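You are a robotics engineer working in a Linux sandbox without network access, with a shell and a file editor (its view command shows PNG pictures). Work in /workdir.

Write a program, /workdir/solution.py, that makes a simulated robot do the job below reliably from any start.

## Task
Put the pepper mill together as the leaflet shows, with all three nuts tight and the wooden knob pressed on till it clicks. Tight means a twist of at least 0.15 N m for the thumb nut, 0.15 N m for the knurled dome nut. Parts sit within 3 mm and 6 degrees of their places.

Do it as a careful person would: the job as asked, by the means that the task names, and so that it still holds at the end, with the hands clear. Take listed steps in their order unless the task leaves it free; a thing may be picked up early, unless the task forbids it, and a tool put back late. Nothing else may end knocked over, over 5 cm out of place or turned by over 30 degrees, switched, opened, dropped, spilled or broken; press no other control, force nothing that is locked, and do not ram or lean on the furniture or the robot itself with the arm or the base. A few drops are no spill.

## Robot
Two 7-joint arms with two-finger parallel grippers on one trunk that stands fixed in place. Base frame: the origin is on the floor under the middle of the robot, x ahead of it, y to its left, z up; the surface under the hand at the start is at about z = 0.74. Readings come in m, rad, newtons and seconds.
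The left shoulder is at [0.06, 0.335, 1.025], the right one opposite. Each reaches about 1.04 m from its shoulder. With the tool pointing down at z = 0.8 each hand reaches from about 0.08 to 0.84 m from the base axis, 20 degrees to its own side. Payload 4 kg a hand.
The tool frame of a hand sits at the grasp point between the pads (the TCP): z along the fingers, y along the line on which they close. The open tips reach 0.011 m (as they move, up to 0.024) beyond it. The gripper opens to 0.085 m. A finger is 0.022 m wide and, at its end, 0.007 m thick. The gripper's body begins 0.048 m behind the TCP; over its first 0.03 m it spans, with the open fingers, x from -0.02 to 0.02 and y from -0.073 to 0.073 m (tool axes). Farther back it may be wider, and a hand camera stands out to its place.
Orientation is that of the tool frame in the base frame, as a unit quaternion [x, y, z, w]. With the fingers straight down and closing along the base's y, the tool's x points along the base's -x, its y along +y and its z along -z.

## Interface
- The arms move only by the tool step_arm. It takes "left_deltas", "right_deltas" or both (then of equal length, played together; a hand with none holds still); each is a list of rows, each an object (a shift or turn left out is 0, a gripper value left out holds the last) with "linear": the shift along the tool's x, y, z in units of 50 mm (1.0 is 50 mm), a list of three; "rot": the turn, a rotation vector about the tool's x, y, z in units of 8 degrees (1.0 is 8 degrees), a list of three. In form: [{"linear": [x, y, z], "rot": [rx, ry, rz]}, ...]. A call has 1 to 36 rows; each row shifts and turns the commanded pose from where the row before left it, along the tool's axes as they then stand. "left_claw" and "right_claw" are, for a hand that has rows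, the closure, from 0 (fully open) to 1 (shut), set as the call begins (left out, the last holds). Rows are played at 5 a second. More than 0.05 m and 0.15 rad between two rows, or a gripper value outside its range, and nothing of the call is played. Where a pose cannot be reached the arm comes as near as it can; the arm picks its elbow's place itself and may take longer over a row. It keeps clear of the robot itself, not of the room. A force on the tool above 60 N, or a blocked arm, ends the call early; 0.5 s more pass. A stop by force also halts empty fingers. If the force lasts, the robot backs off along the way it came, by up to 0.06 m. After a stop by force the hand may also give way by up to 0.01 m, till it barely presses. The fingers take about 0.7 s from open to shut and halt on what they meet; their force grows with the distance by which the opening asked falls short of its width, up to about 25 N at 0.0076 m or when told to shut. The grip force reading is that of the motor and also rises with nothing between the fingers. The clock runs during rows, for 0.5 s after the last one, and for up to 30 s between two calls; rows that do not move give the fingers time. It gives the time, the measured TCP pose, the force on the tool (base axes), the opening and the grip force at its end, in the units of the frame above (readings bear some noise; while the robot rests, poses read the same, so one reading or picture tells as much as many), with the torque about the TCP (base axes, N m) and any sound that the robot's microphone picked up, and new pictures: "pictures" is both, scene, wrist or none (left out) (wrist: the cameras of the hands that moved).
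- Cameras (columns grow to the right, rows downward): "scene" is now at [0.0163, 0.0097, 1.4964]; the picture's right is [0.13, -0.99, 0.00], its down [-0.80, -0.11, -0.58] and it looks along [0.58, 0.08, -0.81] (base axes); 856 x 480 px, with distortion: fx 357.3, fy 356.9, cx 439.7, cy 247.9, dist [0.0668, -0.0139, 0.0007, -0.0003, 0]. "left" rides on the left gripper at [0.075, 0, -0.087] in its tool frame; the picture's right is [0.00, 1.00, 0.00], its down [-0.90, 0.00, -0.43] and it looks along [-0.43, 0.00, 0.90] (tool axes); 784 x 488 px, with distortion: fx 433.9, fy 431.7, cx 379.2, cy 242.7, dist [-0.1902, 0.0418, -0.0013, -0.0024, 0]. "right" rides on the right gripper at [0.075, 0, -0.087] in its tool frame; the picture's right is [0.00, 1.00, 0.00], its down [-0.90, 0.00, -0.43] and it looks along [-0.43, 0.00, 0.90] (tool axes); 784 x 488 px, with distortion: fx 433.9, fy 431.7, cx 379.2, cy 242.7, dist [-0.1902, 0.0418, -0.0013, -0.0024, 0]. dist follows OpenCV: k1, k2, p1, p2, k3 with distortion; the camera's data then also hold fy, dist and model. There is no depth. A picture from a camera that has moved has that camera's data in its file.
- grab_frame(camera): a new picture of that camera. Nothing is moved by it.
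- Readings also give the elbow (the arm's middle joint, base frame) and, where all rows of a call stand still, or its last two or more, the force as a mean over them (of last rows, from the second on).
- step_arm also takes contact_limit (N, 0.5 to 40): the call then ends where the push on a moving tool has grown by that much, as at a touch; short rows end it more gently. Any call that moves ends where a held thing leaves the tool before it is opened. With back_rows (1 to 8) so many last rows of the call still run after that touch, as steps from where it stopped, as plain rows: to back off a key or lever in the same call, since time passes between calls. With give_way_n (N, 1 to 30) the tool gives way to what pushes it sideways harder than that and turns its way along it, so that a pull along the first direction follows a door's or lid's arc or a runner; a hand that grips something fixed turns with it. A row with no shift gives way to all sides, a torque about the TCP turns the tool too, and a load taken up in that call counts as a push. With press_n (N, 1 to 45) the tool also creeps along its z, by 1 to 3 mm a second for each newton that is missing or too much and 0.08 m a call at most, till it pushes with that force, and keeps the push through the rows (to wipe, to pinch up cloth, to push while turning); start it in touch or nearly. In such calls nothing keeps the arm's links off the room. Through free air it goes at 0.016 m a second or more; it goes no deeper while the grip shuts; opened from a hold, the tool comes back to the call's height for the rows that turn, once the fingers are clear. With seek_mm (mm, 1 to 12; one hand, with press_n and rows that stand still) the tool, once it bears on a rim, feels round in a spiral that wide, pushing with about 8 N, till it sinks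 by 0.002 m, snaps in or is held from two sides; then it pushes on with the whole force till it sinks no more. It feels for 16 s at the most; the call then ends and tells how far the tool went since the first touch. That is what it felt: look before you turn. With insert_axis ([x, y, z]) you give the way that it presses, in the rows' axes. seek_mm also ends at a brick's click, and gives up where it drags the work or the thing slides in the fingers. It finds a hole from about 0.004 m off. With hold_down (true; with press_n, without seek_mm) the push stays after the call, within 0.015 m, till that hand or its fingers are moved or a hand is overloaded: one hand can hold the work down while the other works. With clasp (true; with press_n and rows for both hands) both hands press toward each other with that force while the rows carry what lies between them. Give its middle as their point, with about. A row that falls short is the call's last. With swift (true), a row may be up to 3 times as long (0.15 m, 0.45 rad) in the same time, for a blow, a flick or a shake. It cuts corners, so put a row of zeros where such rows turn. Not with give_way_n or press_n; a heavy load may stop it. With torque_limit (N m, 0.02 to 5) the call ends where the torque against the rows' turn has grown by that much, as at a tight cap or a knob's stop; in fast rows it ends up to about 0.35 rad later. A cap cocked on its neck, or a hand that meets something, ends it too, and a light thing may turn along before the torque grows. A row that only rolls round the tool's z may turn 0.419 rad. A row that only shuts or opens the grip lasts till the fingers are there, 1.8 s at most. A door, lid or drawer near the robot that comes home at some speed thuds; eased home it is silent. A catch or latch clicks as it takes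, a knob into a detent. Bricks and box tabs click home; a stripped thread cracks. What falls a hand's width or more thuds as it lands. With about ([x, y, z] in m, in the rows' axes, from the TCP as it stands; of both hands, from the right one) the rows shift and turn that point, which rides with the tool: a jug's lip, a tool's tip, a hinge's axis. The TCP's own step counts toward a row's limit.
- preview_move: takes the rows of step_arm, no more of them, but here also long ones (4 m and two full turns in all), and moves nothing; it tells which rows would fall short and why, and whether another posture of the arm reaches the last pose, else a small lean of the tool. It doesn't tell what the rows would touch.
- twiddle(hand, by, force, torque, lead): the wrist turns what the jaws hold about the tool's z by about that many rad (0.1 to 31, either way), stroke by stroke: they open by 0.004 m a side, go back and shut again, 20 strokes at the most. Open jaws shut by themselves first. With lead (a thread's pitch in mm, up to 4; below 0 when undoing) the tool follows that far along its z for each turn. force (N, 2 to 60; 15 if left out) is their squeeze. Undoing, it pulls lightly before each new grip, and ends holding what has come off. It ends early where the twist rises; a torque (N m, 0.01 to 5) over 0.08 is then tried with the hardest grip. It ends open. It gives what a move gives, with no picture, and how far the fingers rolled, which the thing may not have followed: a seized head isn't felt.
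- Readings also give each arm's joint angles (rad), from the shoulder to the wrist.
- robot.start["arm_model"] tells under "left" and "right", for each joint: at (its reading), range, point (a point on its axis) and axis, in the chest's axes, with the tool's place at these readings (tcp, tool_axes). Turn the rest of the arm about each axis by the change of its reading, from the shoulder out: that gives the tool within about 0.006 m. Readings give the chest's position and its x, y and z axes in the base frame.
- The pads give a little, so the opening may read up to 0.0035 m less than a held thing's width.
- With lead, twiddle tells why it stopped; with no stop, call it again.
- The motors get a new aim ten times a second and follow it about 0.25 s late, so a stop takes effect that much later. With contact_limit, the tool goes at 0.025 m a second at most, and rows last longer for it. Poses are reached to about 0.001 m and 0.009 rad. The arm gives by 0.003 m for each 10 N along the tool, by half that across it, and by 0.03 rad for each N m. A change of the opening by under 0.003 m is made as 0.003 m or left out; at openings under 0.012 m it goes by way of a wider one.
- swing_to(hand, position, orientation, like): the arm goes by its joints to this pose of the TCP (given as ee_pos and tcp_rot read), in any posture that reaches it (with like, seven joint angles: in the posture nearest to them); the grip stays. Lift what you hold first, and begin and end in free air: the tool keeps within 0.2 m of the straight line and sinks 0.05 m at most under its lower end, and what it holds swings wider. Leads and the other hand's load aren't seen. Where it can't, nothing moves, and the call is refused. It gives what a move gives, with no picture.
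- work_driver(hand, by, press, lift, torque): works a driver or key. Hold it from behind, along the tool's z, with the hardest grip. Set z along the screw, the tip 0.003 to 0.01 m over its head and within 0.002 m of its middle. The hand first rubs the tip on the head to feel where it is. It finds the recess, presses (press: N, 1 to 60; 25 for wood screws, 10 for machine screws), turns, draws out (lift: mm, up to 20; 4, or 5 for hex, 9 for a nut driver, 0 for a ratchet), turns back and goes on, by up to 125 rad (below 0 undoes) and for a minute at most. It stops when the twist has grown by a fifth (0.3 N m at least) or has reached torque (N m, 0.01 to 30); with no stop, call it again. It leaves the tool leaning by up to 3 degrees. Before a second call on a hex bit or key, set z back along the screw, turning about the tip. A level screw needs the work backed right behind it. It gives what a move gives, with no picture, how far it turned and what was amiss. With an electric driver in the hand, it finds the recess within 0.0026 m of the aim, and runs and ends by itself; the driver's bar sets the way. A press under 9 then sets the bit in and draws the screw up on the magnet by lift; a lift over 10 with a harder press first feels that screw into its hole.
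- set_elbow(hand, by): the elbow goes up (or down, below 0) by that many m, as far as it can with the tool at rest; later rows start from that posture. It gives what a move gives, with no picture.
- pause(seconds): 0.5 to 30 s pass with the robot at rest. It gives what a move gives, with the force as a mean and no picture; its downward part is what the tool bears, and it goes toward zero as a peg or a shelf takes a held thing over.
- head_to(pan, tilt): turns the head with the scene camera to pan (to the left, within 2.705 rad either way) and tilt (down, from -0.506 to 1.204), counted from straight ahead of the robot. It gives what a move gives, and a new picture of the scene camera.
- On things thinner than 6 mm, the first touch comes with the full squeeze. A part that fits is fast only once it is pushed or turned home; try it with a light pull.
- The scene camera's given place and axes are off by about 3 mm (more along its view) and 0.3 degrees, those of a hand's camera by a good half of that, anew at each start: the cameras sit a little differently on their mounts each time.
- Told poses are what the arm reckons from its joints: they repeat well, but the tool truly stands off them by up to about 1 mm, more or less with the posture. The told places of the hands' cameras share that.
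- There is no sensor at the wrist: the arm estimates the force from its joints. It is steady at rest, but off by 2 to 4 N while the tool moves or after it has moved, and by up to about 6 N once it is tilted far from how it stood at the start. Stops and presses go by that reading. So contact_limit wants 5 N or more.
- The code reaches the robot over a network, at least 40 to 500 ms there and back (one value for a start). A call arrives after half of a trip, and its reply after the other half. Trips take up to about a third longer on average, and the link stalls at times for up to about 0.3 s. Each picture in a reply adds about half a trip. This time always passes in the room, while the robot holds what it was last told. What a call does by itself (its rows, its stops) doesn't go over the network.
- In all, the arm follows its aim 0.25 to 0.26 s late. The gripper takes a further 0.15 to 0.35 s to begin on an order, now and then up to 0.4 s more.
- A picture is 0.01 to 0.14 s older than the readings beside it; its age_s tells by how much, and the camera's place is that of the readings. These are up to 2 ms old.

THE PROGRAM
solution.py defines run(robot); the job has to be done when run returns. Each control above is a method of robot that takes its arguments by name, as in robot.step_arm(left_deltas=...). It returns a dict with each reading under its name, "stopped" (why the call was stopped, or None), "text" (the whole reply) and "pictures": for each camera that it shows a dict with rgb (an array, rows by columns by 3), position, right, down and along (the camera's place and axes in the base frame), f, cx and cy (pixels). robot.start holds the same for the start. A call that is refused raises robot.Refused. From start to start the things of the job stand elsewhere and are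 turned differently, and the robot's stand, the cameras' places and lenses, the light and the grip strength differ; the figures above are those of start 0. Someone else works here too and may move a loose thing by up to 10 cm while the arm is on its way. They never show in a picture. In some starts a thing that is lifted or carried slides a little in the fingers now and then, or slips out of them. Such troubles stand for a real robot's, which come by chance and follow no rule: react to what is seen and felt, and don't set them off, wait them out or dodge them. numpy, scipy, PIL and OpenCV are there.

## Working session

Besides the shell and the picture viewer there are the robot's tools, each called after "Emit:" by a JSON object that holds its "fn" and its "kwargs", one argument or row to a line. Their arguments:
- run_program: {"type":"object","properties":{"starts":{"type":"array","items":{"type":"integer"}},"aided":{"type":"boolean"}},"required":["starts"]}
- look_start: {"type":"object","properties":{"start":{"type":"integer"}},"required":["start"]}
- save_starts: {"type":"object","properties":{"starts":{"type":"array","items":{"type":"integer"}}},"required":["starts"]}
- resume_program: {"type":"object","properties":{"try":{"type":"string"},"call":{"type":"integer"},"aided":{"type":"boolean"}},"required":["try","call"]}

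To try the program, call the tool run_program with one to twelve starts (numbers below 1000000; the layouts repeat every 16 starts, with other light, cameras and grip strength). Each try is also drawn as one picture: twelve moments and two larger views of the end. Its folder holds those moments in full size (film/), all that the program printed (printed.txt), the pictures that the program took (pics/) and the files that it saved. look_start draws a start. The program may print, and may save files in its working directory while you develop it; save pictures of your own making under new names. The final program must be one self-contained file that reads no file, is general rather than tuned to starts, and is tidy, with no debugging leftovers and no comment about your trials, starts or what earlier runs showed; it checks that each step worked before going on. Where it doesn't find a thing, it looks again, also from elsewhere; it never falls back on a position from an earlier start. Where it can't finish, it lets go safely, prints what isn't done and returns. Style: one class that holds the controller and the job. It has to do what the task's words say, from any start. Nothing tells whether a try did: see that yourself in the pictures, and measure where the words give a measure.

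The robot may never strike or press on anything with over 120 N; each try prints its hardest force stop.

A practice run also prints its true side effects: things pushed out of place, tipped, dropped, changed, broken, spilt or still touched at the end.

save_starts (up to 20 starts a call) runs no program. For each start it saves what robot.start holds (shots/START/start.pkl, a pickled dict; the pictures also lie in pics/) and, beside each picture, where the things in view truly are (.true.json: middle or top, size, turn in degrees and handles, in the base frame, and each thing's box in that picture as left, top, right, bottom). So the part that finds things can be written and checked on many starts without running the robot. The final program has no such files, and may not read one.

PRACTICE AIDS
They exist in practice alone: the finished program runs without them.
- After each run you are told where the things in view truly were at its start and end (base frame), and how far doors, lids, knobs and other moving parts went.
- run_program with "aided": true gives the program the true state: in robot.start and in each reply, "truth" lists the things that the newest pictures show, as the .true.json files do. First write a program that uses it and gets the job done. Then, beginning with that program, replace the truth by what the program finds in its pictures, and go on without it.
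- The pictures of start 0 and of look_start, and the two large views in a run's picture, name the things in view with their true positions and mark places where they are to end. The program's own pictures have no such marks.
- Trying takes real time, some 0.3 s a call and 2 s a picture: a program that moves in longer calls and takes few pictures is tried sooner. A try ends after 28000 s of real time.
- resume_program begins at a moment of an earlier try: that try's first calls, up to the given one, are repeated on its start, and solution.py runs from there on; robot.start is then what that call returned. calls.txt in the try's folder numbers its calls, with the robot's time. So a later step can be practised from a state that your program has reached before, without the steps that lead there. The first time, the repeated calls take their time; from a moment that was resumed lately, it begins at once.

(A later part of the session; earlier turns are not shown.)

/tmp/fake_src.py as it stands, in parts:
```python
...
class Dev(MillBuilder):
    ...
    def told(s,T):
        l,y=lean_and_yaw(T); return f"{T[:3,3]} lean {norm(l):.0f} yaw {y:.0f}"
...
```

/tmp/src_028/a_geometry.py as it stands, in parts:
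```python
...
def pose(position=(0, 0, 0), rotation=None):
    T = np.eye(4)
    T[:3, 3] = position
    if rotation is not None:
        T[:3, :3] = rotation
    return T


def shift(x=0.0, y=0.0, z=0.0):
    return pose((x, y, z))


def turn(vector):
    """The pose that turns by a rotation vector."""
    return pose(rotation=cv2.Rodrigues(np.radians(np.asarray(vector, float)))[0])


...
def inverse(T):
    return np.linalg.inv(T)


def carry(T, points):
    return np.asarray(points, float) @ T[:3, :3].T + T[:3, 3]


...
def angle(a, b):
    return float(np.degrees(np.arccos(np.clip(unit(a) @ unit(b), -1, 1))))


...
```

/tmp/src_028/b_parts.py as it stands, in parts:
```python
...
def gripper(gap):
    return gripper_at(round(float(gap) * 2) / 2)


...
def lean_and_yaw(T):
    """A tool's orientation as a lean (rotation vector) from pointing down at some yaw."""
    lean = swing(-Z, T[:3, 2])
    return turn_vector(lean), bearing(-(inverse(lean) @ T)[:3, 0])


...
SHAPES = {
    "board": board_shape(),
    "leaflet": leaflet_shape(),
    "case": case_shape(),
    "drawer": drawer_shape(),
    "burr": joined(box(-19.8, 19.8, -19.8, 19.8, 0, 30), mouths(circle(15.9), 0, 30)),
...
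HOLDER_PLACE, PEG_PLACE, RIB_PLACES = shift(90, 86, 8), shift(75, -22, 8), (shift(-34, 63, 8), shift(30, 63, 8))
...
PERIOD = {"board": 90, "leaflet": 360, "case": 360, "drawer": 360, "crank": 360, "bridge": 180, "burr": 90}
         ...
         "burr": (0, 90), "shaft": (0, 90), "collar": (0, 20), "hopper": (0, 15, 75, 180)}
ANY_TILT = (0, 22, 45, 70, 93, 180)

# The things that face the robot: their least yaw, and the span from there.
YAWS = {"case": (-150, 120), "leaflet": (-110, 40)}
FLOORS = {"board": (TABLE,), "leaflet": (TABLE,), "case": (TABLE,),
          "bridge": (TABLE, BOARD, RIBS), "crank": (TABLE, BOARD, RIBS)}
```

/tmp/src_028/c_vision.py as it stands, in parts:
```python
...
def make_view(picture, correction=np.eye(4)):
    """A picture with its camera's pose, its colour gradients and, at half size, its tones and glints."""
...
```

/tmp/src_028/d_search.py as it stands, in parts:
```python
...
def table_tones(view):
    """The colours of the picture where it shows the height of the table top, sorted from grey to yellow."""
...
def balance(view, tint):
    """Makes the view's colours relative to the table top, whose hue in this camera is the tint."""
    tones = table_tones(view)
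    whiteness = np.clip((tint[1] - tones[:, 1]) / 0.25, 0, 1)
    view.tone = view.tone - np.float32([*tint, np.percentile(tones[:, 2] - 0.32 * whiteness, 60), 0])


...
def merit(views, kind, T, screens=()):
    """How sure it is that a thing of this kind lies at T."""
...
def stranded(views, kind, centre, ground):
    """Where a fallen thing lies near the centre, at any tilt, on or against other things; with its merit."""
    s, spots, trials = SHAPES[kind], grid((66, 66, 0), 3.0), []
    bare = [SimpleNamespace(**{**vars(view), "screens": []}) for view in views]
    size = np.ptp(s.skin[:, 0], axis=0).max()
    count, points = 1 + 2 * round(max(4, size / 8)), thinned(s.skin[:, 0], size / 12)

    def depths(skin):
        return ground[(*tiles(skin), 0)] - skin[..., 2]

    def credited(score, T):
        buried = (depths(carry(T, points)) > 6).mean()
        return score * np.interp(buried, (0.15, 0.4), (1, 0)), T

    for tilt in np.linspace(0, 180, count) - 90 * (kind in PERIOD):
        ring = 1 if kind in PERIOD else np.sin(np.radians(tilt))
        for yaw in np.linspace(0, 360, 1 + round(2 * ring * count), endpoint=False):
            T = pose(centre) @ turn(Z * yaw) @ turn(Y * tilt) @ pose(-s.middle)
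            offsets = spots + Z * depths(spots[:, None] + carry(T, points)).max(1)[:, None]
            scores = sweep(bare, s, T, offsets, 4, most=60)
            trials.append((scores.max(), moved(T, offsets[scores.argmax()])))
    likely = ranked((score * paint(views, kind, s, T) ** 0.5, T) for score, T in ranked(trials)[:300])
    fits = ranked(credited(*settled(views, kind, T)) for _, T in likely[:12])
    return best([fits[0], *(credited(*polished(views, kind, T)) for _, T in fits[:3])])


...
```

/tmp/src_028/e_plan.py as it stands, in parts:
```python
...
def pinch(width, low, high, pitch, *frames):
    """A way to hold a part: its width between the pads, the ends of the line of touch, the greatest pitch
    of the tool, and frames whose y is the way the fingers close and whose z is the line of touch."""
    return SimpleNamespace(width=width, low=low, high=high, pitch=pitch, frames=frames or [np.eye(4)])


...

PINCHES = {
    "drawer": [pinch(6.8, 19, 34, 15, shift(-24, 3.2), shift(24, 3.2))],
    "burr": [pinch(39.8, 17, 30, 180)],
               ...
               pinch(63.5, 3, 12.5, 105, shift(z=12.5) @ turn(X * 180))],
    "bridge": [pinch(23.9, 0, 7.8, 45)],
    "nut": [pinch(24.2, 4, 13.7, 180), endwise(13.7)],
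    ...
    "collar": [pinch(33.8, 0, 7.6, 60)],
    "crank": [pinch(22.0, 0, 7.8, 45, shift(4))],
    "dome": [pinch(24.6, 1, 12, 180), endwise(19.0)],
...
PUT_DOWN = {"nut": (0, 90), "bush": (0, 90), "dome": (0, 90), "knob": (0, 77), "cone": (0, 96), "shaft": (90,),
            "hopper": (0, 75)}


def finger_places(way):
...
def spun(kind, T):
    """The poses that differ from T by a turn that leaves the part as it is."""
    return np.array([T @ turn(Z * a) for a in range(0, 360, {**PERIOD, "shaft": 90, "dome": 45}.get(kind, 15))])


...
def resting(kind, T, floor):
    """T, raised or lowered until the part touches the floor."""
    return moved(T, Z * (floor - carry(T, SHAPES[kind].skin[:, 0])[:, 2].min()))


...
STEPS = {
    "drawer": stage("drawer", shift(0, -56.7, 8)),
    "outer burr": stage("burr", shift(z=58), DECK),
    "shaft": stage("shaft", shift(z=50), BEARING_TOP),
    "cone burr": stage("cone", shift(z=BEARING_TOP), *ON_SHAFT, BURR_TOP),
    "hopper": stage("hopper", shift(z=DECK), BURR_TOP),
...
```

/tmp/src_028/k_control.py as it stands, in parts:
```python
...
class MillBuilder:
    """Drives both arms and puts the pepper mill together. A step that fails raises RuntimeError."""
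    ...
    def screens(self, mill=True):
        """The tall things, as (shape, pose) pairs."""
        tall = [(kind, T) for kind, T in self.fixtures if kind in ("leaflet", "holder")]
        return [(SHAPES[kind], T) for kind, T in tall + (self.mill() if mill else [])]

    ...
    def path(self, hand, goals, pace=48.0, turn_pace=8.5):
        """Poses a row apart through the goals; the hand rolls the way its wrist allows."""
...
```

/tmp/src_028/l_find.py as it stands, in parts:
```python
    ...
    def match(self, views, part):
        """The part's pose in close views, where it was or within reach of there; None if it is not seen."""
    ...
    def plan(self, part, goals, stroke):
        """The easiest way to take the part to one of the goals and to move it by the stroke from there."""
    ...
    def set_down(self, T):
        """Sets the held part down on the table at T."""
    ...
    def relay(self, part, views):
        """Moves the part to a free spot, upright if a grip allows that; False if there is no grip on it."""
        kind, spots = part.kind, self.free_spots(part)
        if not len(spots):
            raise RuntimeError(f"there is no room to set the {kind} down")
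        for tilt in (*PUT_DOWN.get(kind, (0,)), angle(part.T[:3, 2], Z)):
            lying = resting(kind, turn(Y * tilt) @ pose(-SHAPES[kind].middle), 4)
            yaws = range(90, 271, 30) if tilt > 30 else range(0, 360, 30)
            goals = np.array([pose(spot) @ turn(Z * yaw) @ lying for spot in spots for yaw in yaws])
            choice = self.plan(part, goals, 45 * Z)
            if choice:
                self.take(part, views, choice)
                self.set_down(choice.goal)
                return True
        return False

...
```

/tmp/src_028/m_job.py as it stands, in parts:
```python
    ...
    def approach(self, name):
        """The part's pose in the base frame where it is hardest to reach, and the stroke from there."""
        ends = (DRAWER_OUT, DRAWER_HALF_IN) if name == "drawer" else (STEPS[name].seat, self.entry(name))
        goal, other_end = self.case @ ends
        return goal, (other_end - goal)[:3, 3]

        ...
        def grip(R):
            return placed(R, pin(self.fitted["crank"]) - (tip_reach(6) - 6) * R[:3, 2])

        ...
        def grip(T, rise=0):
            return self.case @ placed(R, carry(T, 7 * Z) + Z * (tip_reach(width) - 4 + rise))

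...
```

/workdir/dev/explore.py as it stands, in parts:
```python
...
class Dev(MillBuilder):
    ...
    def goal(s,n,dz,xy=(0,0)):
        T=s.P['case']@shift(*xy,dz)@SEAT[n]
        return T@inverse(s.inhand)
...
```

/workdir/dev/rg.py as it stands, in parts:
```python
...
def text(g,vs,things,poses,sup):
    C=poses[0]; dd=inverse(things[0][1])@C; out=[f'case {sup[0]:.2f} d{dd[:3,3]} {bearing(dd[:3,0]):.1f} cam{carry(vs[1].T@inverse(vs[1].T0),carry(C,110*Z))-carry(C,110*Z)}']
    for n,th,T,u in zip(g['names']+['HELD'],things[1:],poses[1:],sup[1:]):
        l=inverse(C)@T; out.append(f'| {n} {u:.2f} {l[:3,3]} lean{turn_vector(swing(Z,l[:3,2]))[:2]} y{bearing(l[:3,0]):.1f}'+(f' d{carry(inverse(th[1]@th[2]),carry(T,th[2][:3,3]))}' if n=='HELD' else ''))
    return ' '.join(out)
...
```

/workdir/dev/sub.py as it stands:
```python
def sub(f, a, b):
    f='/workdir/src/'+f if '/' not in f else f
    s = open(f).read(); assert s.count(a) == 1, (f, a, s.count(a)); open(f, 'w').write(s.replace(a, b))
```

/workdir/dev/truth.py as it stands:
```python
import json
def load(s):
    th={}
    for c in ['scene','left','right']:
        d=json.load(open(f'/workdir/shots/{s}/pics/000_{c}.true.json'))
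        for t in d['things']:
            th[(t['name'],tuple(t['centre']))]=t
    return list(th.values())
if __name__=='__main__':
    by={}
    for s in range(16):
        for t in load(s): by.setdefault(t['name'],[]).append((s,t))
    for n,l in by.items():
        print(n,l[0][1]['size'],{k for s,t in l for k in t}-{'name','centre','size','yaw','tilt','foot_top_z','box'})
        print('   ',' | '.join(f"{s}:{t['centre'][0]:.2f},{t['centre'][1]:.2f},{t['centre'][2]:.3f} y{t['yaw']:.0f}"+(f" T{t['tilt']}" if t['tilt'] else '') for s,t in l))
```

```bash
cd /workdir; python3 - <<'E'
from PIL import Image
d='runs/028_start64/pics/'
ims=[Image.open(d+n) for n in ('439_right.png','441_right.png','443_right.png','446_right.png')]
W=Image.new('RGB',(784*2,488*2))
for i,m in enumerate(ims): W.paste(m,(784*(i%2),488*(i//2)))
W.save('/tmp/v.png')
E
cat runs/028_start64/pics/439_right.json; ls dev; sed -n 1,200p dev/fake.py
```

```text
{"position": [0.5611, -0.2868, 0.9184], "right": [-0.9854, 0.17, 0.0004], "down": [0.1505, 0.871, 0.4677], "along": [0.0792, 0.4609, -0.8839], "f": 433.9, "cx": 379.2, "cy": 242.7, "fy": 431.7, "dist": [-0.1902, 0.0418, -0.0013, -0.0024, 0], "model": "radial", "age_s": 0.035}base.py
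build.sh
bundle.py
collect.py
crops.py
cs.py
ct.py
drops.py
explore.py
fake.py
fin.py
fit0.py
fit1.py
gv.py
ht.py
jt.py
lg.py
lib.py
lint.py
meas.py
mk.sh
mont.py
mount.py
mt.py
pad0.py
pad1.py
pr.py
pt.py
py
rec.py
recal.py
rg.py
seq.py
sets.py
stack.py
sub.py
sv.py
t1.py
t2.py
t_search.py
trace.py
truth.py
tune.py
"""offline stand-in for the robot: ray-cast pictures, kinematic contacts. Only for catching program errors."""
import sys, os, glob, pickle, time, traceback
import truth as TR
from scipy.spatial import cKDTree
for f in sorted(glob.glob('/workdir/src/[a-y]_*.py')): pass
src=''.join(open(f).read() for f in sorted(glob.glob('/workdir/src/[a-y]_*.py')))+open('/workdir/dev/rec.py').read()+'_CK=None\n_LIMIT=1e9\n'+open('/workdir/dev/trace.py').read()
open('/tmp/fake_src.py','w').write(src); exec(compile(src,'/tmp/fake_src.py','exec'))
NAMES={'pepper mill case':'case','mill drawer':'drawer','square outer burr':'burr','mill shaft':'shaft','cone burr':'cone','copper hopper':'hopper','mill bridge':'bridge','brass bush':'bush','steel collar':'collar','mill crank':'crank','thumb nut':'nut','knurled dome nut':'dome','wooden crank knob':'knob'}
def layout(n):
    ts=TR.load(n); out=[]; g=lambda nm:[t for t in ts if t['name']==nm]
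    sh=g('mill shaft')[0]; S=shift(*np.array(sh['centre'][:2])*1000,BOARD)@turn(Z*sh['yaw']); B=S@inverse(HOLDER_PLACE)
    rb=g('ribbed white board')[0]; R=shift(*np.array(rb['centre'][:2])*1000,TABLE)@turn(Z*rb['yaw'])
    fx=[('board',B),('board',R),('holder',S),('peg',B@PEG_PLACE),*[('rib',R@p) for p in RIB_PLACES]]
    for t in ts:
        k=NAMES.get(t['name'])
        if not k: continue
        c=np.array(t['centre'])*1000; ax=Y
        if t['tilt']:
            b=min((B,R),key=lambda T:norm(T[:2,3]-c[:2])); l=carry(inverse(b),c); o=b[:3,:3]@((X*np.sign(l[0])) if abs(l[0])>abs(l[1]) else Y*np.sign(l[1])); ax=np.cross(Z,o)
        T=pose(c)@turn(ax*t['tilt'])@turn(Z*t['yaw'])@pose(-SHAPES[k].middle)
        if not t['tilt']: T=placed(T,(*T[:2,3],round(t['foot_top_z'][0]*1000)))
        out.append(SimpleNamespace(kind=k,T=T))
    C=[t for t in out if t.kind=='case'][0].T
    far=max(carry(t.T,SHAPES[t.kind].skin[:,0])[:,0].max() for t in out if abs(t.T[1,3]-50)<215)
    fx.append(('leaflet',shift(max(far+25,C[0,3]+170),20,TABLE)@turn(-Z*90)))
    return fx,out
def cast(s,o,d):
    best=np.full(len(d),np.inf)
    with np.errstate(all='ignore'):
        for cx,cy,r0,z0,r1,z1 in s.bands:
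            sl=(r1-r0)/(z1-z0); px,py,pz=o[0]-cx,o[1]-cy,o[2]; r=r0+sl*(pz-z0); dr=sl*d[:,2]
            a=d[:,0]**2+d[:,1]**2-dr*dr; b=px*d[:,0]+py*d[:,1]-r*dr; c=px*px+py*py-r*r; root=np.sqrt(b*b-a*c)
            for t in((-b-root)/a,(-b+root)/a):
                z=pz+t*d[:,2]; ok=(t>5)&((z-z0)*(z-z1)<=0)&(t<best); best[ok]=t[ok]
        for h in s.hulls:
            rate=d@h[:,:3].T+1e-12; t=(h[:,3]-h[:,:3]@o)/rate
            en=np.where(rate<0,t,0).max(1); le=np.where(rate>0,t,1e9).min(1); ok=(en<le)&(en>5)&(en<best); best[ok]=en[ok]
    return best
class Fake:
    fake=True
    class Refused(Exception): pass
    def __init__(s,n,events=()):
        s.start=pickle.load(open(f'/workdir/shots/{n}/start.pkl','rb')); s.fx,s.things=layout(n); s.n=0; s.t=0; s.t0=time.time(); s.log=sys.stdout; s.events=dict(events)
        s.C=[t for t in s.things if t.kind=='case'][0]
        s.T={h:pose(np.array(s.start[h+'_ee_pos'])*1000,Rotation.from_quat(s.start[h+'_tcp_rot']).as_matrix()) for h in HANDS}
        s.g={h:85. for h in HANDS}; s.held={}; s.roll={h:180-np.degrees(s.start[h+'_joint angles'][6]) for h in HANDS}; s.rng=np.random.default_rng(n)
        s.sh={h:np.array([60,335*SIDE[h],1025.]) for h in HANDS}; s.pic=s.start['pictures']['left']; p=s.pic
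        px=np.stack(np.meshgrid(np.arange(784.),np.arange(488.)),-1).reshape(-1,1,2)
        fl=cv2.undistortPointsIter((px-(p['cx'],p['cy']))/(p['f'],p['fy']),np.eye(3),np.array(p['dist']),None,None,(3,30,1e-7))[:,0]
        s.rays=np.c_[fl,np.ones(len(fl))].reshape(488,784,3)
        s.cam=inverse(s.T['left'])@make_view(p).told
    def reply(s,stopped=None,**k):
        s.n+=1; o={'stopped':stopped,'text':'','time':s.t,'pictures':{},**k}
        for h in HANDS:
            o.update({h+'_ee_pos':s.T[h][:3,3]/1000,h+'_tcp_rot':Rotation.from_matrix(s.T[h][:3,:3]).as_quat(),h+'_finger_gap':s.g[h]/1000,h+'_gripper_force':30. if h in s.held else 0,h+'_force':[0,0,0],h+'_joint angles':[0,.4,0,1,0,1]+[np.radians(180-s.roll[h])]})
        return o
    def pause(s,seconds): s.t+=seconds; return s.reply()
    def grab_frame(s,camera):
        E=s.T[camera]@s.cam; o=E[:3,3]; d=s.rays@E[:3,:3].T; p=s.pic
        v=SimpleNamespace(T=E,focal=np.array([p['f'],p['fy']]),centre=np.array([p['cx'],p['cy']]),dist=np.array(p['dist']))
        depth=np.where(d[...,2]<-.02,(TABLE-o[2])/np.minimum(d[...,2],-.02),3000.); col=np.zeros((488,784,3)); col[:]=(0,0,0)
        items=[(SHAPES[k],T,PAINTS[PAINT_OF.get(k,'white')][0]) for k,T in s.fx+[(t.kind,t.T) for t in s.things]]+[(gripper(s.g[h]),s.T[h],(-.16,-.26,-1.8)) for h in HANDS]
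        for sh,T,c in items:
            P=carry(T,sh.skin[::5,0]); P=P[(P-o)@E[:3,2]>15]
            if not len(P): continue
            q=project(v,P); lo=np.clip(q.min(0)-14,0,(784,488)).astype(int); hi=np.clip(q.max(0)+14,0,(784,488)).astype(int)
            if (hi<=lo).any(): continue
            w=np.s_[lo[1]:hi[1],lo[0]:hi[0]]; t=cast(sh,carry(inverse(T),o),d[w].reshape(-1,3)@T[:3,:3]).reshape(depth[w].shape)
            m=t<depth[w]; depth[w][m]=t[m]; col[w][m]=c
        P=d*depth[...,None]; nrm=unit(np.cross(np.gradient(P,axis=0),np.gradient(P,axis=1)))
        shade=0.55+0.45*np.abs(nrm@unit([-.3,.25,1]))
        G=np.log(150*shade)+col[...,2]; rgb=np.exp(np.dstack([G+.16+col[...,0],G,G-.25-col[...,1]]))
        rgb=np.clip(cv2.GaussianBlur(rgb,(0,0),.6)+s.rng.normal(0,1.5,rgb.shape),0,255).astype(np.uint8); cv2.imwrite(f'f{s.n+1:03d}.jpg',rgb[...,::-1])
        s.t+=.2; return s.reply(pictures={camera:{**p,'rgb':rgb,'position':o/1000,'right':E[:3,0],'down':E[:3,1],'along':E[:3,2]}})
    def claw(s,h,want):
        if h in s.held:
            if want>s.g[h]+1: del s.held[h]; s.g[h]=want
            return
        if want<s.g[h]:
            pad=carry(s.T[h],Z*(tip_reach(want)-5))
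            for t in s.things:
                if t.kind=='case': continue
                l=carry(inverse(s.T[h])@t.T,SHAPES[t.kind].skin[:,0]); pw=min(PINCHES[t.kind],key=lambda p:abs(p.width+SPARE-s.g[h])); w=pw.width
                if t.kind=='crank' and norm(pad-carry(t.T,(78,0,20)))<12 and want<6: s.g[h]=6; s.held[h]=(SimpleNamespace(kind='pin',T=None),np.eye(4)); return
                m=(abs(l[:,0])<11)&(l[:,2]<tip_reach(w)-1)&(l[:,2]>-10)&(abs(l[:,1])<s.g[h]/2)
                if m.sum()>8 and want<w and np.ptp(l[m,1])>w-6:
                    A=inverse(s.T[h])@t.T
                    if t.kind not in PERIOD and (t.kind!='hopper' or w>20): A=A@turn(Z*(bearing(A[1,:2])-90))
                    elif t.kind=='hopper': A=A@turn(Z*(bearing(carry(inverse(t.T),pad))+90))
                    elif t.kind=='burr' and abs(A[1,1])<.7: A=A@turn(Z*90)
                    B=squeezed(pw,A)@inverse(A)@inverse(s.T[h])@t.T
                    s.held[h]=(t,B); t.T=s.T[h]@B; s.g[h]=w; print('      grip',t.kind); return
        s.g[h]=want
    def stop_z(s,t):
        l=inverse(s.C.T)@t.T
        if norm(l[:2,3])>100 or t.kind=='drawer': return carry(t.T,SHAPES[t.kind].skin[:,0])[:,2].min()-(TABLE if t.kind!='shaft' else BOARD)
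        st=min([v for v in STEPS.values() if v.kind==t.kind],key=lambda v:norm(v.seat[:2,3]-l[:2,3]))
        off=norm(st.seat[:2,3]-l[:2,3]); z={'nut':130,'dome':154.4,'knob':152 if not s.events.get('clicked') else 147.6}.get(t.kind,st.seat[2,3])
        if off>2.2 or s.events.get('stick')==t.kind: z=st.ledges[0]
        return l[2,3]-z
    def step_arm(s,**k):
        hs=[h for h in HANDS if h+'_deltas' in k]; n=len(k[hs[0]+'_deltas']); assert 1<=n<=36 and all(len(k[h+'_deltas'])==n for h in hs); extra={}
        for h in hs:
            for r in k[h+'_deltas']: assert norm(r['linear'])<=1 and norm(r['rot'])*8<=8.59,r
            if h+'_claw' in k: s.claw(h,85*(1-k[h+'_claw']))
        ground=terrain(np.concatenate([carry(T,SHAPES[kk].skin[:,0]) for kk,T in s.fx+[(t.kind,t.T) for t in s.things if not any(t is x[0] for x in s.held.values())]]))
        warn=set(); bad=[]; p0={h:s.T[h][:3,3].round().tolist() for h in hs}; stopped=None; s.t+=.5
        for i in range(n):
            s.t+=max(.2,max(norm(k[h+'_deltas'][i]['linear'])*2 for h in hs)*('contact_limit' in k))
            for h in hs:
                r=k[h+'_deltas'][i]; old=s.T[h]; s.T[h]=T=old@pose(np.array(r['linear'])*50)@turn(np.array(r['rot'])*8)
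                st,b,ro=posture(h,s.sh[h],T); s.roll[h]+=wrapped(ro-s.roll[h])
                if st>733 or b>117 or abs(s.roll[h]-180)>175: warn.add(f'{h} reach '+('stretch' if st>733 else 'bend' if b>117 else 'roll')); bad.append((h[0],i,T[:3,3].round().tolist(),round(float(st)),round(float(b)),round(float(s.roll[h]))))
                if norm(T[:3,3]-old[:3,3])>16 and intrusion(ground,gripper_points(round(s.g[h]))*(1,1,1,0),[T])[0,0]>0: warn.add(f'{h} COLLIDES')
                if h in s.held and s.held[h][0].kind!='pin':
                    t,B=s.held[h]; t.T=T@B; d=s.stop_z(t)
                    if t.kind=='knob' and k.get('contact_limit',0)>=20 and d<0 and not s.events.get('clicked'): s.events['clicked']=True; extra['heard']='snap'; d=s.stop_z(t)
                    if d<0 and T[2,3]<old[2,3]: s.T[h]=moved(T,-Z*d); t.T=s.T[h]@B; stopped='force'; warn|={'UNGUARDED'} if 'contact_limit' not in k else set()
                    if s.events.get('drop')==t.kind and T[2,3]>830 and norm(T[:2,3]-old[:2,3])>10:
                        del s.events['drop'],s.held[h]; s.g[h]=0; stopped='left the tool'; t.T=resting(t.kind,shift(400,T[1,3]+30,0)@turn(Z*40)@turn(Y*s.events['tilt']),TABLE)
                elif s.g[h]<1:
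                    D=[t for t in s.things if t.kind=='drawer'][0]; l=carry(inverse(D.T),T[:3,3])
                    if abs(l[0])<15 and l[2]<45 and -29.7<l[1]<-15: D.T=D.T@shift(y=l[1]+29.7)
                if s.events.get('move') and h not in s.held:
                    t=[t for t in s.things if t.kind==s.events['move']][0]
                    if norm(T[:3,3]-t.T[:3,3])<(90 if t.kind!='case' else 300): t.T=moved(t.T,s.events['by']); del s.events['move']; print('      MOVED')
            if len(hs)==2 or i==n-1:
                a,b=(carry(s.T[h],gripper_points(round(s.g[h]))[::6,:3]) for h in HANDS)
                if cKDTree(a).query(b)[0].min()<18: warn.add('HANDS NEAR')
            if stopped: break
        if warn: print('   !!',s.n+1,*warn,'<'.join(f.name for f in traceback.extract_stack()[-2:-8:-1]),p0,bad[:1],len(bad),bad[-1:],'->',{h:(s.T[h][:3,3].round().tolist(),round(float(s.roll[h]))) for h in hs})
        return s.reply(stopped,**extra)
    def twiddle(s,hand,**k):
        s.t+=60; t=min([t for t in s.things if t.kind in('nut','dome')],key=lambda t:norm(t.T[:3,3]-s.T[hand][:3,3])); l=inverse(s.C.T)@t.T
        print('      twiddle off',carry(inverse(t.T),s.T[hand][:3,3])); d=min(2.5,l[2,3]-(122.8 if t.kind=='nut' else 147.6)); t.T=moved(t.T,-Z*d); s.T[hand]=moved(s.T[hand],-Z*d); s.g[hand]=36
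        return s.reply('the twist at the wrist rose to the torque asked for' if d<2.5 else None,**{'fingers rolled':d*6.3})
_like=likeness
def likeness(tones,kind): return _like(tones,'collar' if kind=='dome' else kind)
def _cal(s,hand,views):
    tones=np.concatenate([table_tones(v) for v in views]); s.tint[hand]=np.median(tones[tones[:,1]>np.percentile(tones[:,1],45)],0)[:2]
    for v in views: balance(v,s.tint[hand])
Dev.calibrate=_cal
def oracle(r):
    def survey(s):
        s.surveys+=1; s.case=r.C.T.copy(); s.fixtures=r.fx; s.tint={h:np.array([.155,.24]) for h in HANDS}
        s.loose=[SimpleNamespace(kind=t.kind,T=t.T.copy(),fallen=False,tries=0) for t in r.things if t.kind!='case' and not any(norm(t.T[:3,3]-(s.case@T)[:3,3])<10 for T in s.fitted.values()) and not any(t is x[0] for x in r.held.values())]
    Dev.survey=survey
def blind(r):
    oracle(r); near=lambda k,T:min([t for t in r.things if t.kind==k],key=lambda t:norm(t.T[:3,3]-T[:3,3]))
    Dev.look=lambda s,h,screens=():SimpleNamespace()
    Dev.match=lambda s,v,p:near(p.kind,p.T).T.copy(); Dev.recheck=lambda *a:None; Dev.sight=lambda *a:None; Dev.find_case=lambda s:None
    def gauge(s,hand,name):
        if s.held: s.check_grip(); return s.carried()
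        t=near(STEPS[name].kind,s.case@s.fitted[name]); s.fitted[name]=placed(s.fitted[name],(inverse(s.case)@t.T)[:3,3]); return s.fitted[name]
    Dev.gauge=gauge
if __name__=='__main__':
    for n in sys.argv[2].split(','):
        os.makedirs(f'/tmp/fake{n}',exist_ok=True); os.chdir(f'/tmp/fake{n}'); r=Fake(int(n),eval(sys.argv[3]) if len(sys.argv)>3 else {}); print('=== layout',n)
        {'blind':blind,'oracle':oracle,'full':lambda r:0}[sys.argv[1]](r); run(r); print('sim time',round(r.t))
        print(' | '.join(f"{t.kind} {(inverse(r.C.T)@t.T)[:3,3]}" for t in r.things))
```

View /tmp/v.png

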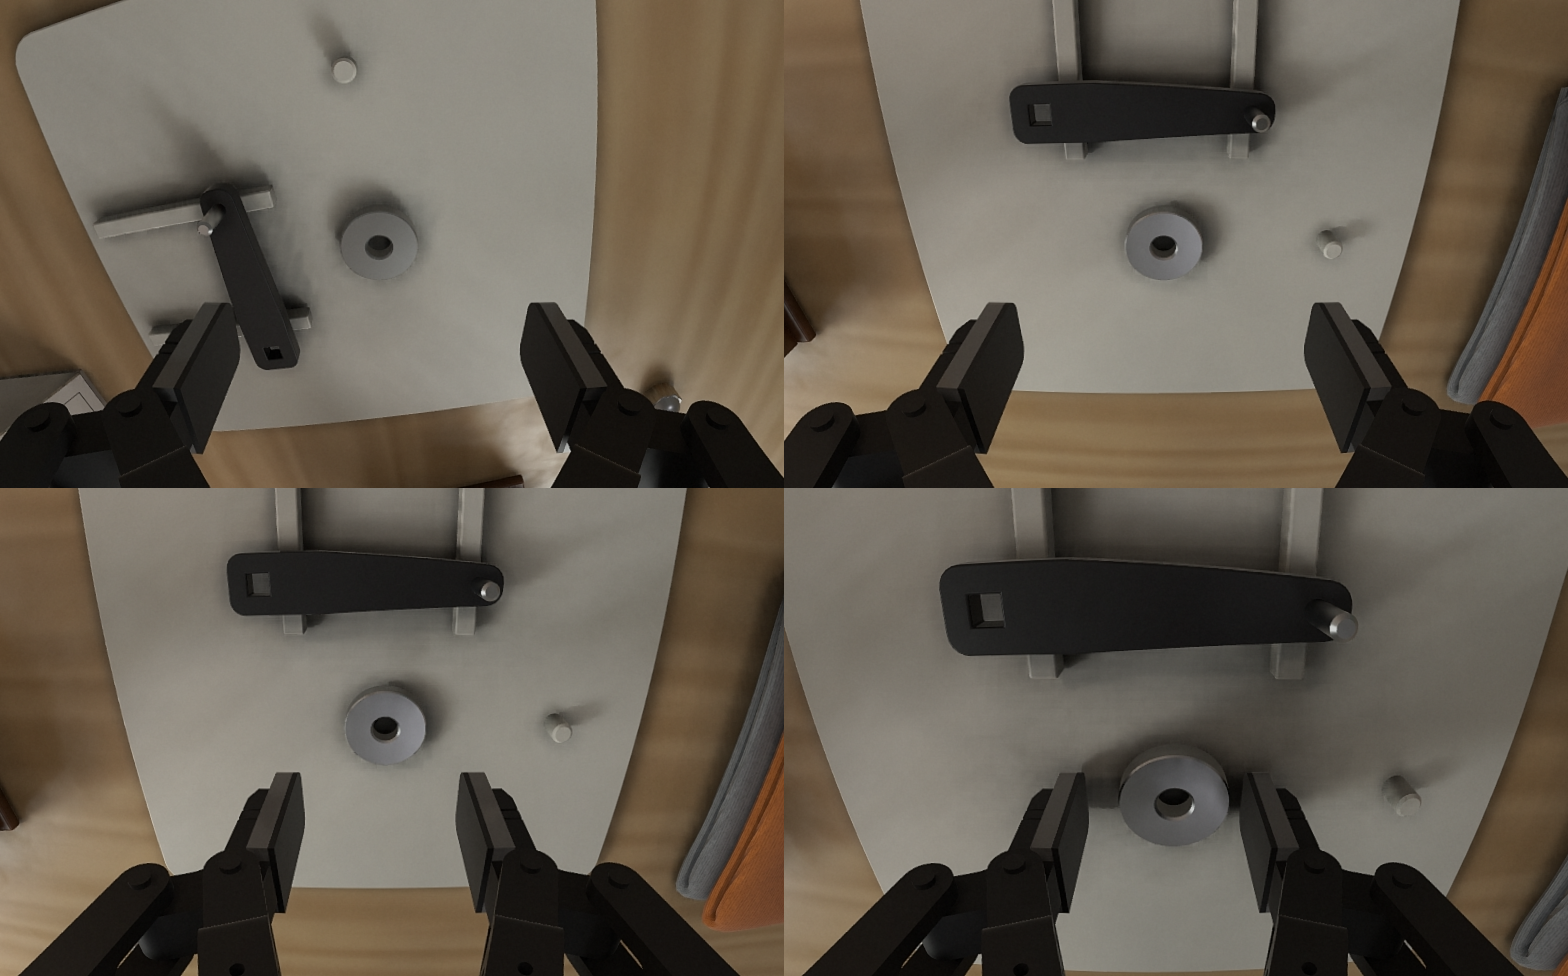

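```bash
cd /workdir; ls runs/028_start64/pics | grep png | awk -F_ '$1>470 && $1<530' | tr '\n' ' '; python3 - <<'E'
from PIL import Image, ImageDraw
import glob,os
d='runs/028_start64/pics/'
fs=[f for f in sorted(glob.glob(d+'*.png')) if 474<int(os.path.basename(f).split('_')[0])<500][:6]
W=Image.new('RGB',(784*2,488*3))
for i,f in enumerate(fs):
    m=Image.open(f); ImageDraw.Draw(m).text((5,5),os.path.basename(f),fill='red'); W.paste(m,(784*(i%2),488*(i//2)))
W.save('/tmp/v.png')
E
```

```text
471_right.png 473_right.png 475_right.png 478_right.png 488_right.png 490_right.png 492_right.png 494_right.png 498_left.png 499_right.png 501_left.png 502_right.png 504_left.png 505_right.png 507_left.png 508_right.png 510_left.png 511_right.png 513_left.png 514_right.png 517_right.png 519_right.png 521_right.png 524_right.png 527_left.png 528_right.png 
```

View /tmp/v.png

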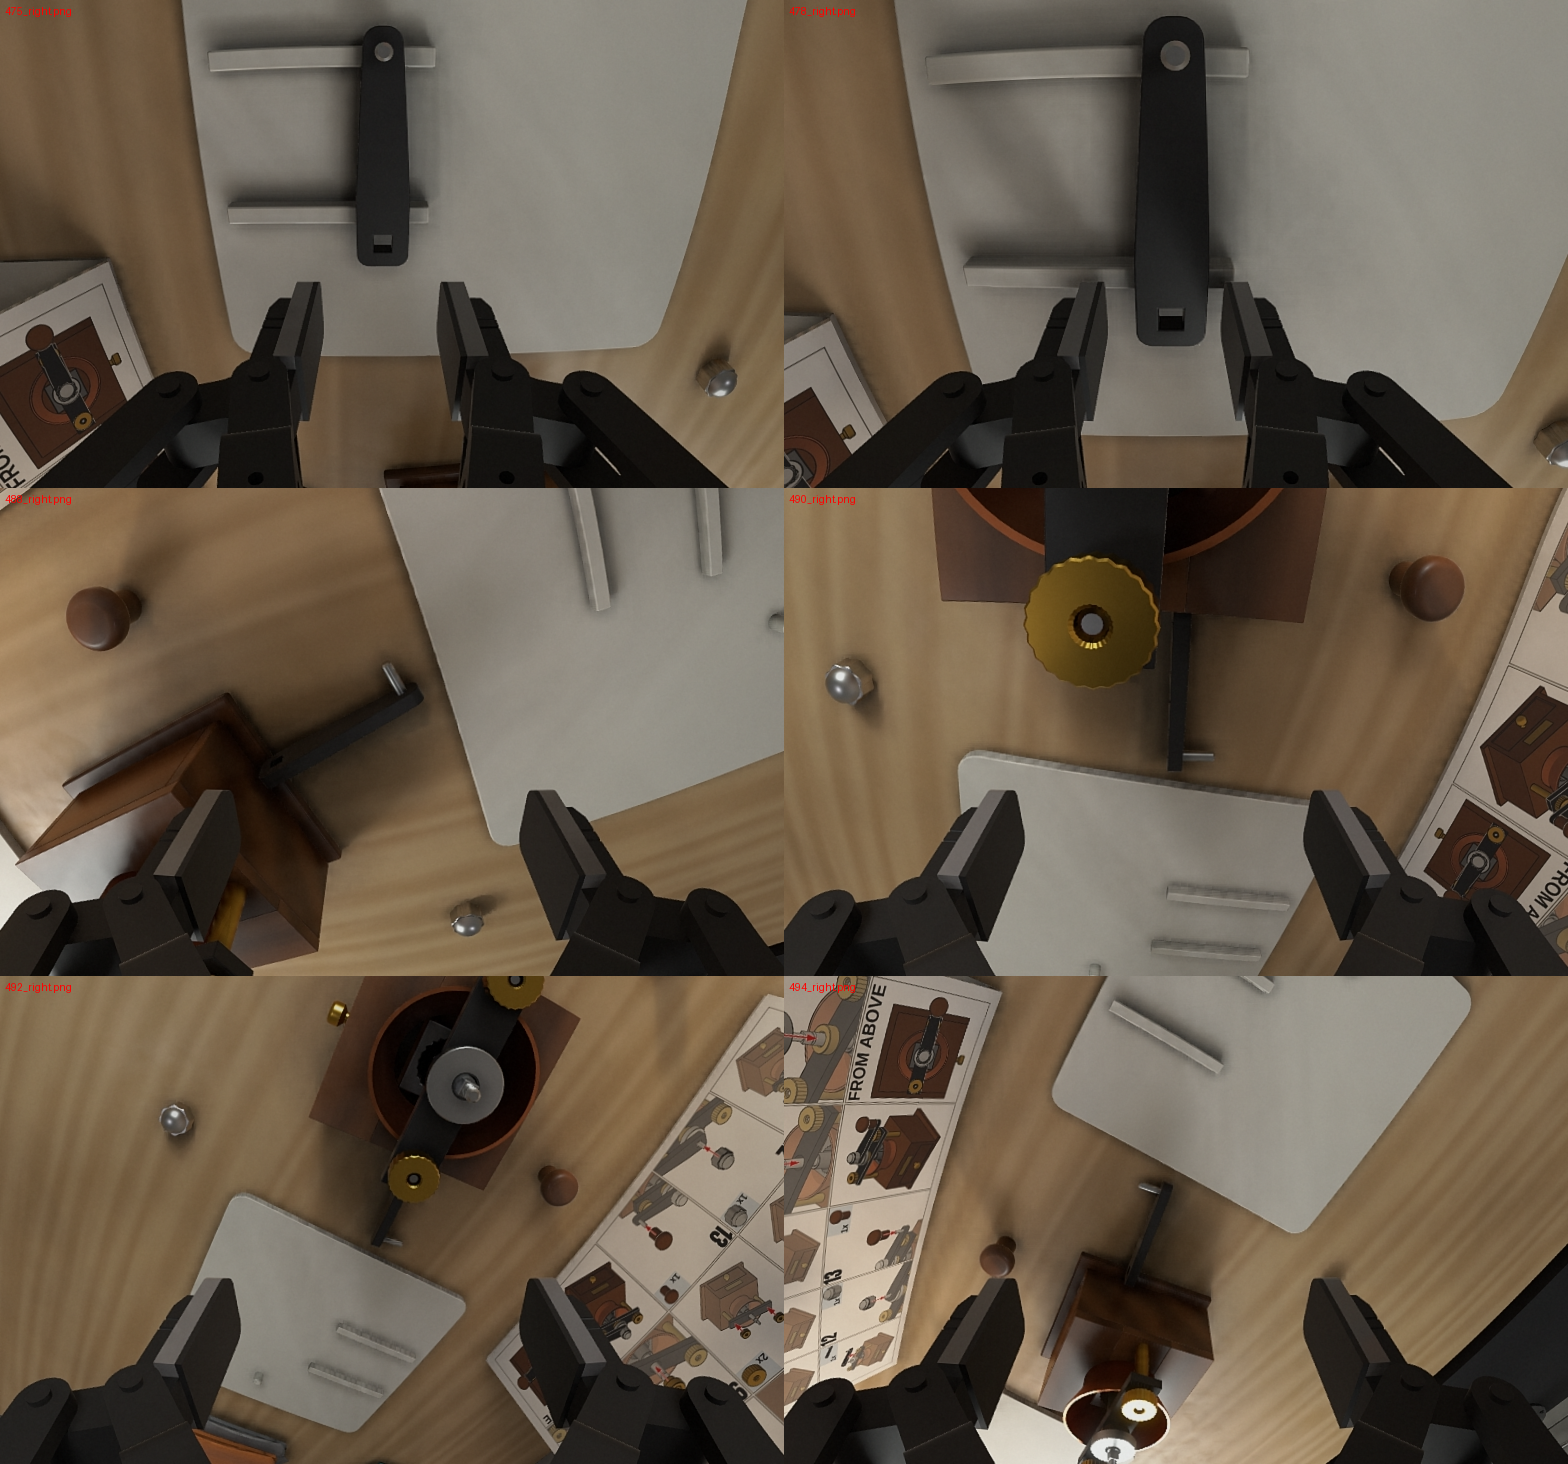

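```bash
cd /workdir; cat > /tmp/e.py <<'E'
from sub import sub
sub('b_parts.py','''ANY_TILT = (0, 22, 45, 70, 93, 180)
''','''ANY_TILT = (0, 22, 45, 70, 93, 180)

# The turns about their length at which the flat bars may come to rest after a fall.
ROLLS = {"crank": (0, 90, 180, 270), "bridge": (0, 90)}
''')
sub('d_search.py','''    for tilt in np.linspace(0, 180, count) - 90 * (kind in PERIOD):
        ring = 1 if kind in PERIOD else np.sin(np.radians(tilt))
''','''    for roll, tilt in product(ROLLS.get(kind, (0,)), np.linspace(0, 180, count) - 90 * (kind in PERIOD)):
        if roll and abs(tilt) > 20:
            continue
        ring = 1 if kind in PERIOD else np.sin(np.radians(tilt))
''')
sub('d_search.py','''T = pose(centre) @ turn(Z * yaw) @ turn(Y * tilt) @ pose(-s.middle)
            offsets''','''T = pose(centre) @ turn(Z * yaw) @ turn(Y * tilt) @ turn(X * roll) @ pose(-s.middle)
            offsets''')
sub('e_plan.py','''PINCHES = {
''','''def edgewise(x, half_width):
    """The pinch that holds a flat bar by its faces, when it stands on its edge."""
    return pinch(7.8, half_width - 6, half_width, 30, *(shift(x, 0, 3.9) @ turn(X * roll) for roll in (90, -90)))


PINCHES = {
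''')
sub('e_plan.py','''[pinch(23.9, 0, 7.8, 45)]''','''[pinch(23.9, 0, 7.8, 45), edgewise(22, 12.0)]''')
sub('e_plan.py','''[pinch(22.0, 0, 7.8, 45, shift(4))]''','''[pinch(22.0, 0, 7.8, 45, shift(4)), edgewise(35, 9.7)]''')
sub('e_plan.py','''            "hopper": (0, 75)}
''','''            "hopper": (0, 75)}
TOPPLE = 55  # a flat bar that is let go at this roll falls on its face
''')
sub('l_find.py','''        for tilt in (*PUT_DOWN.get(kind, (0,)), angle(part.T[:3, 2], Z)):
            lying = resting(kind, turn(Y * tilt) @ pose(-SHAPES[kind].middle), 4)
''','''        leans = [(tilt, 0) for tilt in (*PUT_DOWN.get(kind, (0,)), angle(part.T[:3, 2], Z))]
        if kind in ROLLS and abs(part.T[2, 1]) > 0.7:
            leans = [(0, np.copysign(TOPPLE, part.T[2, 1]))]
        for tilt, roll in leans:
            lying = resting(kind, turn(Y * tilt) @ turn(X * roll) @ pose(-SHAPES[kind].middle), 4)
''')
sub('l_find.py','''                self.set_down(choice.goal)
''','''                self.set_down(choice.goal)
                part.fallen = bool(roll)
''')
E
dev/py /tmp/e.py
cat > /tmp/t_cr.py <<'E'
import glob,json,time,pickle,sys
from PIL import Image
exec(''.join(l for f in sorted(glob.glob('/workdir/src/[a-y]_*.py')) for l in open(f) if not l.rstrip().endswith('#D')))
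np.set_printoptions(precision=2,suppress=True)
d='/workdir/runs/028_start64/pics/'
def view(n):
    p=json.load(open(d+n+'_right.json')); p['rgb']=np.array(Image.open(d+n+'_right.png').convert('RGB')); v=make_view(p,np.eye(4))
    tool=v.told@inverse(CAM); v.screens=[(gripper(85),tool)]; v.tool=tool; return v
st=pickle.load(open('/workdir/shots/0/start.pkl','rb'))
CAM=inverse(pose(np.array(st['right_ee_pos'])*1000,Rotation.from_quat(st['right_tcp_rot']).as_matrix()))@make_view(st['pictures']['right'],np.eye(4)).told
b=MillBuilder(SimpleNamespace(start=st,Refused=KeyError))
b.case=pose((556,92,740))@turn(Z*-84); b.fitted={n:STEPS[n].seat for n in list(STEPS)[:10]}
R=shift(595,-200,740)@turn(Z*-90)
b.fixtures=[('board',R),*(('rib',R@p) for p in RIB_PLACES),('leaflet',shift(770,20,740)@turn(Z*-90))]
ov=[view(n) for n in ('499','502','505','508','511','514')]
tones=np.concatenate([table_tones(v) for v in ov]); tint=np.median(tones[tones[:,1]>np.percentile(tones[:,1],45)],0)[:2]
part=SimpleNamespace(kind='crank',T=shift(585,10,740)@turn(Z*-88),fallen=True,tries=0)
b.loose=[part,SimpleNamespace(kind='knob',T=shift(696,60,740)),SimpleNamespace(kind='dome',T=shift(410,-46,740))]
for pair in [sys.argv[1].split(',')]:
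    vs=[view(n) for n in pair]
    for v in vs: balance(v,tint); v.screens+=b.screens()
    t=time.time(); T=b.match(vs,part); print(pair,time.time()-t,None if T is None else (carry(T,SHAPES['crank'].middle),T[:3,:3].T,merit(vs,'crank',T)))
if T is not None:
    part.T=T; goal,stroke=b.approach('crank'); t=time.time()
    print('direct',b.plan(part,spun('crank',goal),stroke),time.time()-t)
    b.take=lambda p,v,c:print('take',c.hand,c.cost,lean_and_yaw(c.start@c.grip),c.grip[:3,3],'goal',lean_and_yaw(c.goal@c.grip),c.goal); b.set_down=lambda T:0
    print(b.relay(part,vs),time.time()-t)
E
(dev/py /tmp/t_cr.py 488,490 > /tmp/o1 2>&1 &); dev/py /tmp/t_cr.py 492,494 > /tmp/o2 2>&1; sleep 5; cat /tmp/o1 /tmp/o2
```

```text
['492', '494'] 100.65450358390808 None
```

```bash
cd /workdir; sleep 15; cat /tmp/o1; nproc; cat dev/py; grep -n "def sweep" -A32 src/c_vision.py; grep -n "def support" -A22 src/c_vision.py
```

```text
['488', '490'] 100.58214068412781 (array([604.08, -17.45, 753.36]), array([[ 0.15, -0.98, -0.11],
       [ 0.01,  0.12, -0.99],
       [ 0.99,  0.15,  0.02]]), np.float64(0.4321842187217455))
direct None 3.1213796138763428
take right 5.486031264649829 (array([21.51,  2.03,  0.  ]), -81.05485354768162) [ 41.51 -24.62   3.9 ] goal (array([ -3.26, -37.56,   0.  ]), -115.24604814288472) [[ -0.5    0.5    0.71 489.53]
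 [ -0.87  -0.29  -0.41 277.8 ]
 [  0.    -0.82   0.57 752.19]
 [  0.     0.     0.     1.  ]]
True 7.013000726699829
2
#!/bin/bash
cd /workdir/dev; PYTHONPATH=/workdir/dev:$PYTHONPATH exec python3 "$@"
189:def sweep(views, s, T, offsets, slack=2, screens=(), most=90):
190-    """How well the shape's edges meet those in the views when it is moved by each of the offsets."""
191-    found, total = np.zeros(len(offsets)), 0.0
192-    for view in views:
193-        index, weights = outline(view, s, T, screens, most)
194-        if len(index) < 6:
195-            continue
196-        normals = in_picture(view, T, s.edges[index])[1]
197-        ways = np.round(np.arctan2(normals[:, 1], normals[:, 0]) * 8 / np.pi).astype(int) % 8
198-        pixels = project(view, carry(T, s.edges[index, 0]) + offsets[:, None])
199-        u, v = np.moveaxis(np.clip(pixels + 1.5, 0, view.size + 1).astype(int), -1, 0)
200-        if slack not in view.responses:
201-            view.responses[slack] = np.pad(edge_maps(view, slack), ((0, 0), (1, 1), (1, 1)))
202-        found += view.responses[slack][ways, v, u] @ weights / 255
203-        total += weights.sum()
204-    return found / max(total, 12.0)
205-
206-
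103:def support(views, s, T, screens=(), slack=1.2):
104-    """The share of the shape's edges that the views bear out."""
105-    found = total = 0.0
106-    for view in views:
107-        index, weights = outline(view, s, T, screens)
108-        if len(index):
109-            offsets, clarity = nearest_edges(view, *in_picture(view, T, s.edges[index]), 2.0)
110-            found += (weights * clarity * np.exp(-0.5 * (offsets / slack) ** 2)).sum()
111-            total += weights.sum()
112-    return found / max(total, 12.0)
113-
114-
115-def nudge(F, x):
116-    """The motion that turns about the frame F by x[3:6] and shifts along it by x[:3]."""
117-    return about(F, pose(x[:3]) @ turn(x[3:6]))
118-
119-
120-def adjust(views, layout, spread, reaches, screens=(), faith=1.0):
121-    """Finds the parameters x for which the shapes' edges best meet those in the views.
122-
123-    layout(x) gives the (shape, pose) pairs and each view's camera pose; x is expected
124-    within spread of zero, and faith weighs the edges against that.
125-    """
```

```bash
cd /workdir; cat dev/trace.py; cat dev/rec.py | head -60
```

```text
np.set_printoptions(precision=1,suppress=True,linewidth=200)
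class _Over(Exception): pass
class Dev(MillBuilder):
    finished=None
    def say(s,*a): print('   #',*[f'{x:.2f}' if isinstance(x,float) else x for x in a],file=s.robot.log,flush=True)
    def where(s,kind,T): return f"{carry(T,SHAPES[kind].middle)} T{angle(T[:3,2],Z):.0f} y{bearing(T[:3,0]):.0f}"
    def told(s,T):
        l,y=lean_and_yaw(T); return f"{T[:3,3]} lean {norm(l):.0f} yaw {y:.0f}"
    def checkpoint(s,tag):
        _pickle.dump({k:v for k,v in vars(s).items() if k not in('robot','state')},open(f'ck_{s.robot.n:03d}.pkl','wb')); s.say('CHECKPOINT',tag,s.robot.n,f'cpu {_time.process_time():.0f}')
        if _time.time()-s.robot.t0>_LIMIT: raise _Over
    def trace_trouble(s,name,e):
        if isinstance(e,(LookupError,ValueError)): __import__('traceback').print_exc(file=_sys.stdout)
        s.say('TROUBLE',name,e); print(s.robot.n,'TROUBLE',name,str(e)[:150]); s.checkpoint('trouble')
    def trace_gauge(s,name,views,things,poses,supports,names):
        C=poses[0]; d=inverse(things[0][1])@C; out=[f'case {supports[0]:.2f} d{d[:3,3]} {bearing(d[:3,0]):.1f}']
        for n,th,T,u in zip(names+['HELD'],things[1:],poses[1:],supports[1:]):
            l=inverse(C)@T; out.append(f'| {n} {u:.2f} {l[:3,3]} lean{turn_vector(swing(Z,l[:3,2]))[:2]} y{bearing(l[:3,0]):.1f}'+(f' d{carry(inverse(th[1]@th[2]),carry(T,th[2][:3,3]))}' if n=='HELD' else ''))
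        s.say('gauge',name,*out)
        _pickle.dump({'name':name,'names':names,'fitted':list(s.fitted),'held':s.held.part.kind if s.held else None,'ns':[v.n for v in views],'cams':[v.T for v in views],'mount':s.mount,'before':[t[1:] for t in things],'poses':poses,'screens':[(k,T) for k,T in s.fixtures if k in('leaflet','holder')]},open(f'g{s.robot.n:03d}.pkl','wb'))
def run(robot):
    r=robot if type(robot).__name__=='Fake' else _Recorder(robot)
    if _CK:
        d=Dev.__new__(Dev); vars(d).update(_CK['vars']); d.robot=r; d.state=dict(robot.start); r.n=_CK['n']
        for q in d.loose+([d.held.part] if d.held else []): vars(q).setdefault('fallen',False); vars(q).setdefault('tries',0)
    else: d=Dev(r); d.finished=[]
    try: d.build()
    except _Over: print('time limit')
    print('wall',round(_time.time()-r.t0),'cpu',round(_time.process_time()),'calls',r.n,'done',len(d.finished))


import pickle as _pickle, time as _time, sys as _sys
class _Recorder:
    def __init__(s, robot):
        s._r = robot; s.start = robot.start; s.Refused = robot.Refused; s.n = 0; s.st = dict(robot.start); s.t0 = _time.time()
        s.log = open('log.txt', 'w'); s._save(robot.start, 'start')
    def _save(s, o, who):
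        for c, p in (o.get('pictures') or {}).items():
            q = {k: v for k, v in p.items() if k != 'rgb'}; q['png'] = cv2.imencode('.png', p['rgb'], [16, 3])[1]
            _pickle.dump({'pic': q, 'truth': o.get('truth'), 'who': who, 'st': {k: v for k, v in s.st.items() if k not in ('pictures', 'text', 'truth')}}, open(f'v{s.n:03d}{c[0]}.pkl', 'wb'))
    def __getattr__(s, name):
        def call(**k):
            f = _sys._getframe(1); who = []
            while f and len(who) < 7 and f.f_code.co_name != 'run': who.append(f.f_code.co_name); f = f.f_back
            who = '<'.join(w for w in who if w not in ('play', 'go', 'look', '<lambda>', '<listcomp>', '<genexpr>'))
            s.n += 1
            try: o = getattr(s._r, name)(**k)
            except Exception as e:
                print(s.n, name, who, 'REFUSED', e, file=s.log, flush=True); raise
            s.st.update(o); s._save(o, who)
            args = {a: (len(b) if a.endswith('deltas') else round(b, 3) if isinstance(b, float) else b) for a, b in k.items()}
            hs = [h for h in ('left', 'right') if h + '_deltas' in k or k.get('hand') == h]
            known = ('ee_pos', 'tcp_rot', 'force', 'moment', 'finger_gap', 'joint angles', 'elbow', 'chest position', 'chest axes', 'head pan, tilt', 'time')
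            extra = [l for l in o.get('text', '').split('\n') if not l.split(':')[0].endswith(known) and 'allow a turn' not in l] if name != 'grab_frame' else []
            print(s.n, f"t={s.st['time']} w={_time.time() - s.t0:.0f}", name, who, args, *[f"{h[0]}:{np.round(np.array(s.st[h + '_ee_pos']) * 1000, 1).tolist()} F{s.st[h + '_force']} g{s.st[h + '_finger_gap'] * 1000:.1f}/{s.st[h + '_gripper_force']} q67={s.st[h + '_joint angles'][5:]}" for h in hs], 'STOP ' + str(o['stopped']) if o.get('stopped') else '', *extra, file=s.log, flush=True)
            return o
        return call
```

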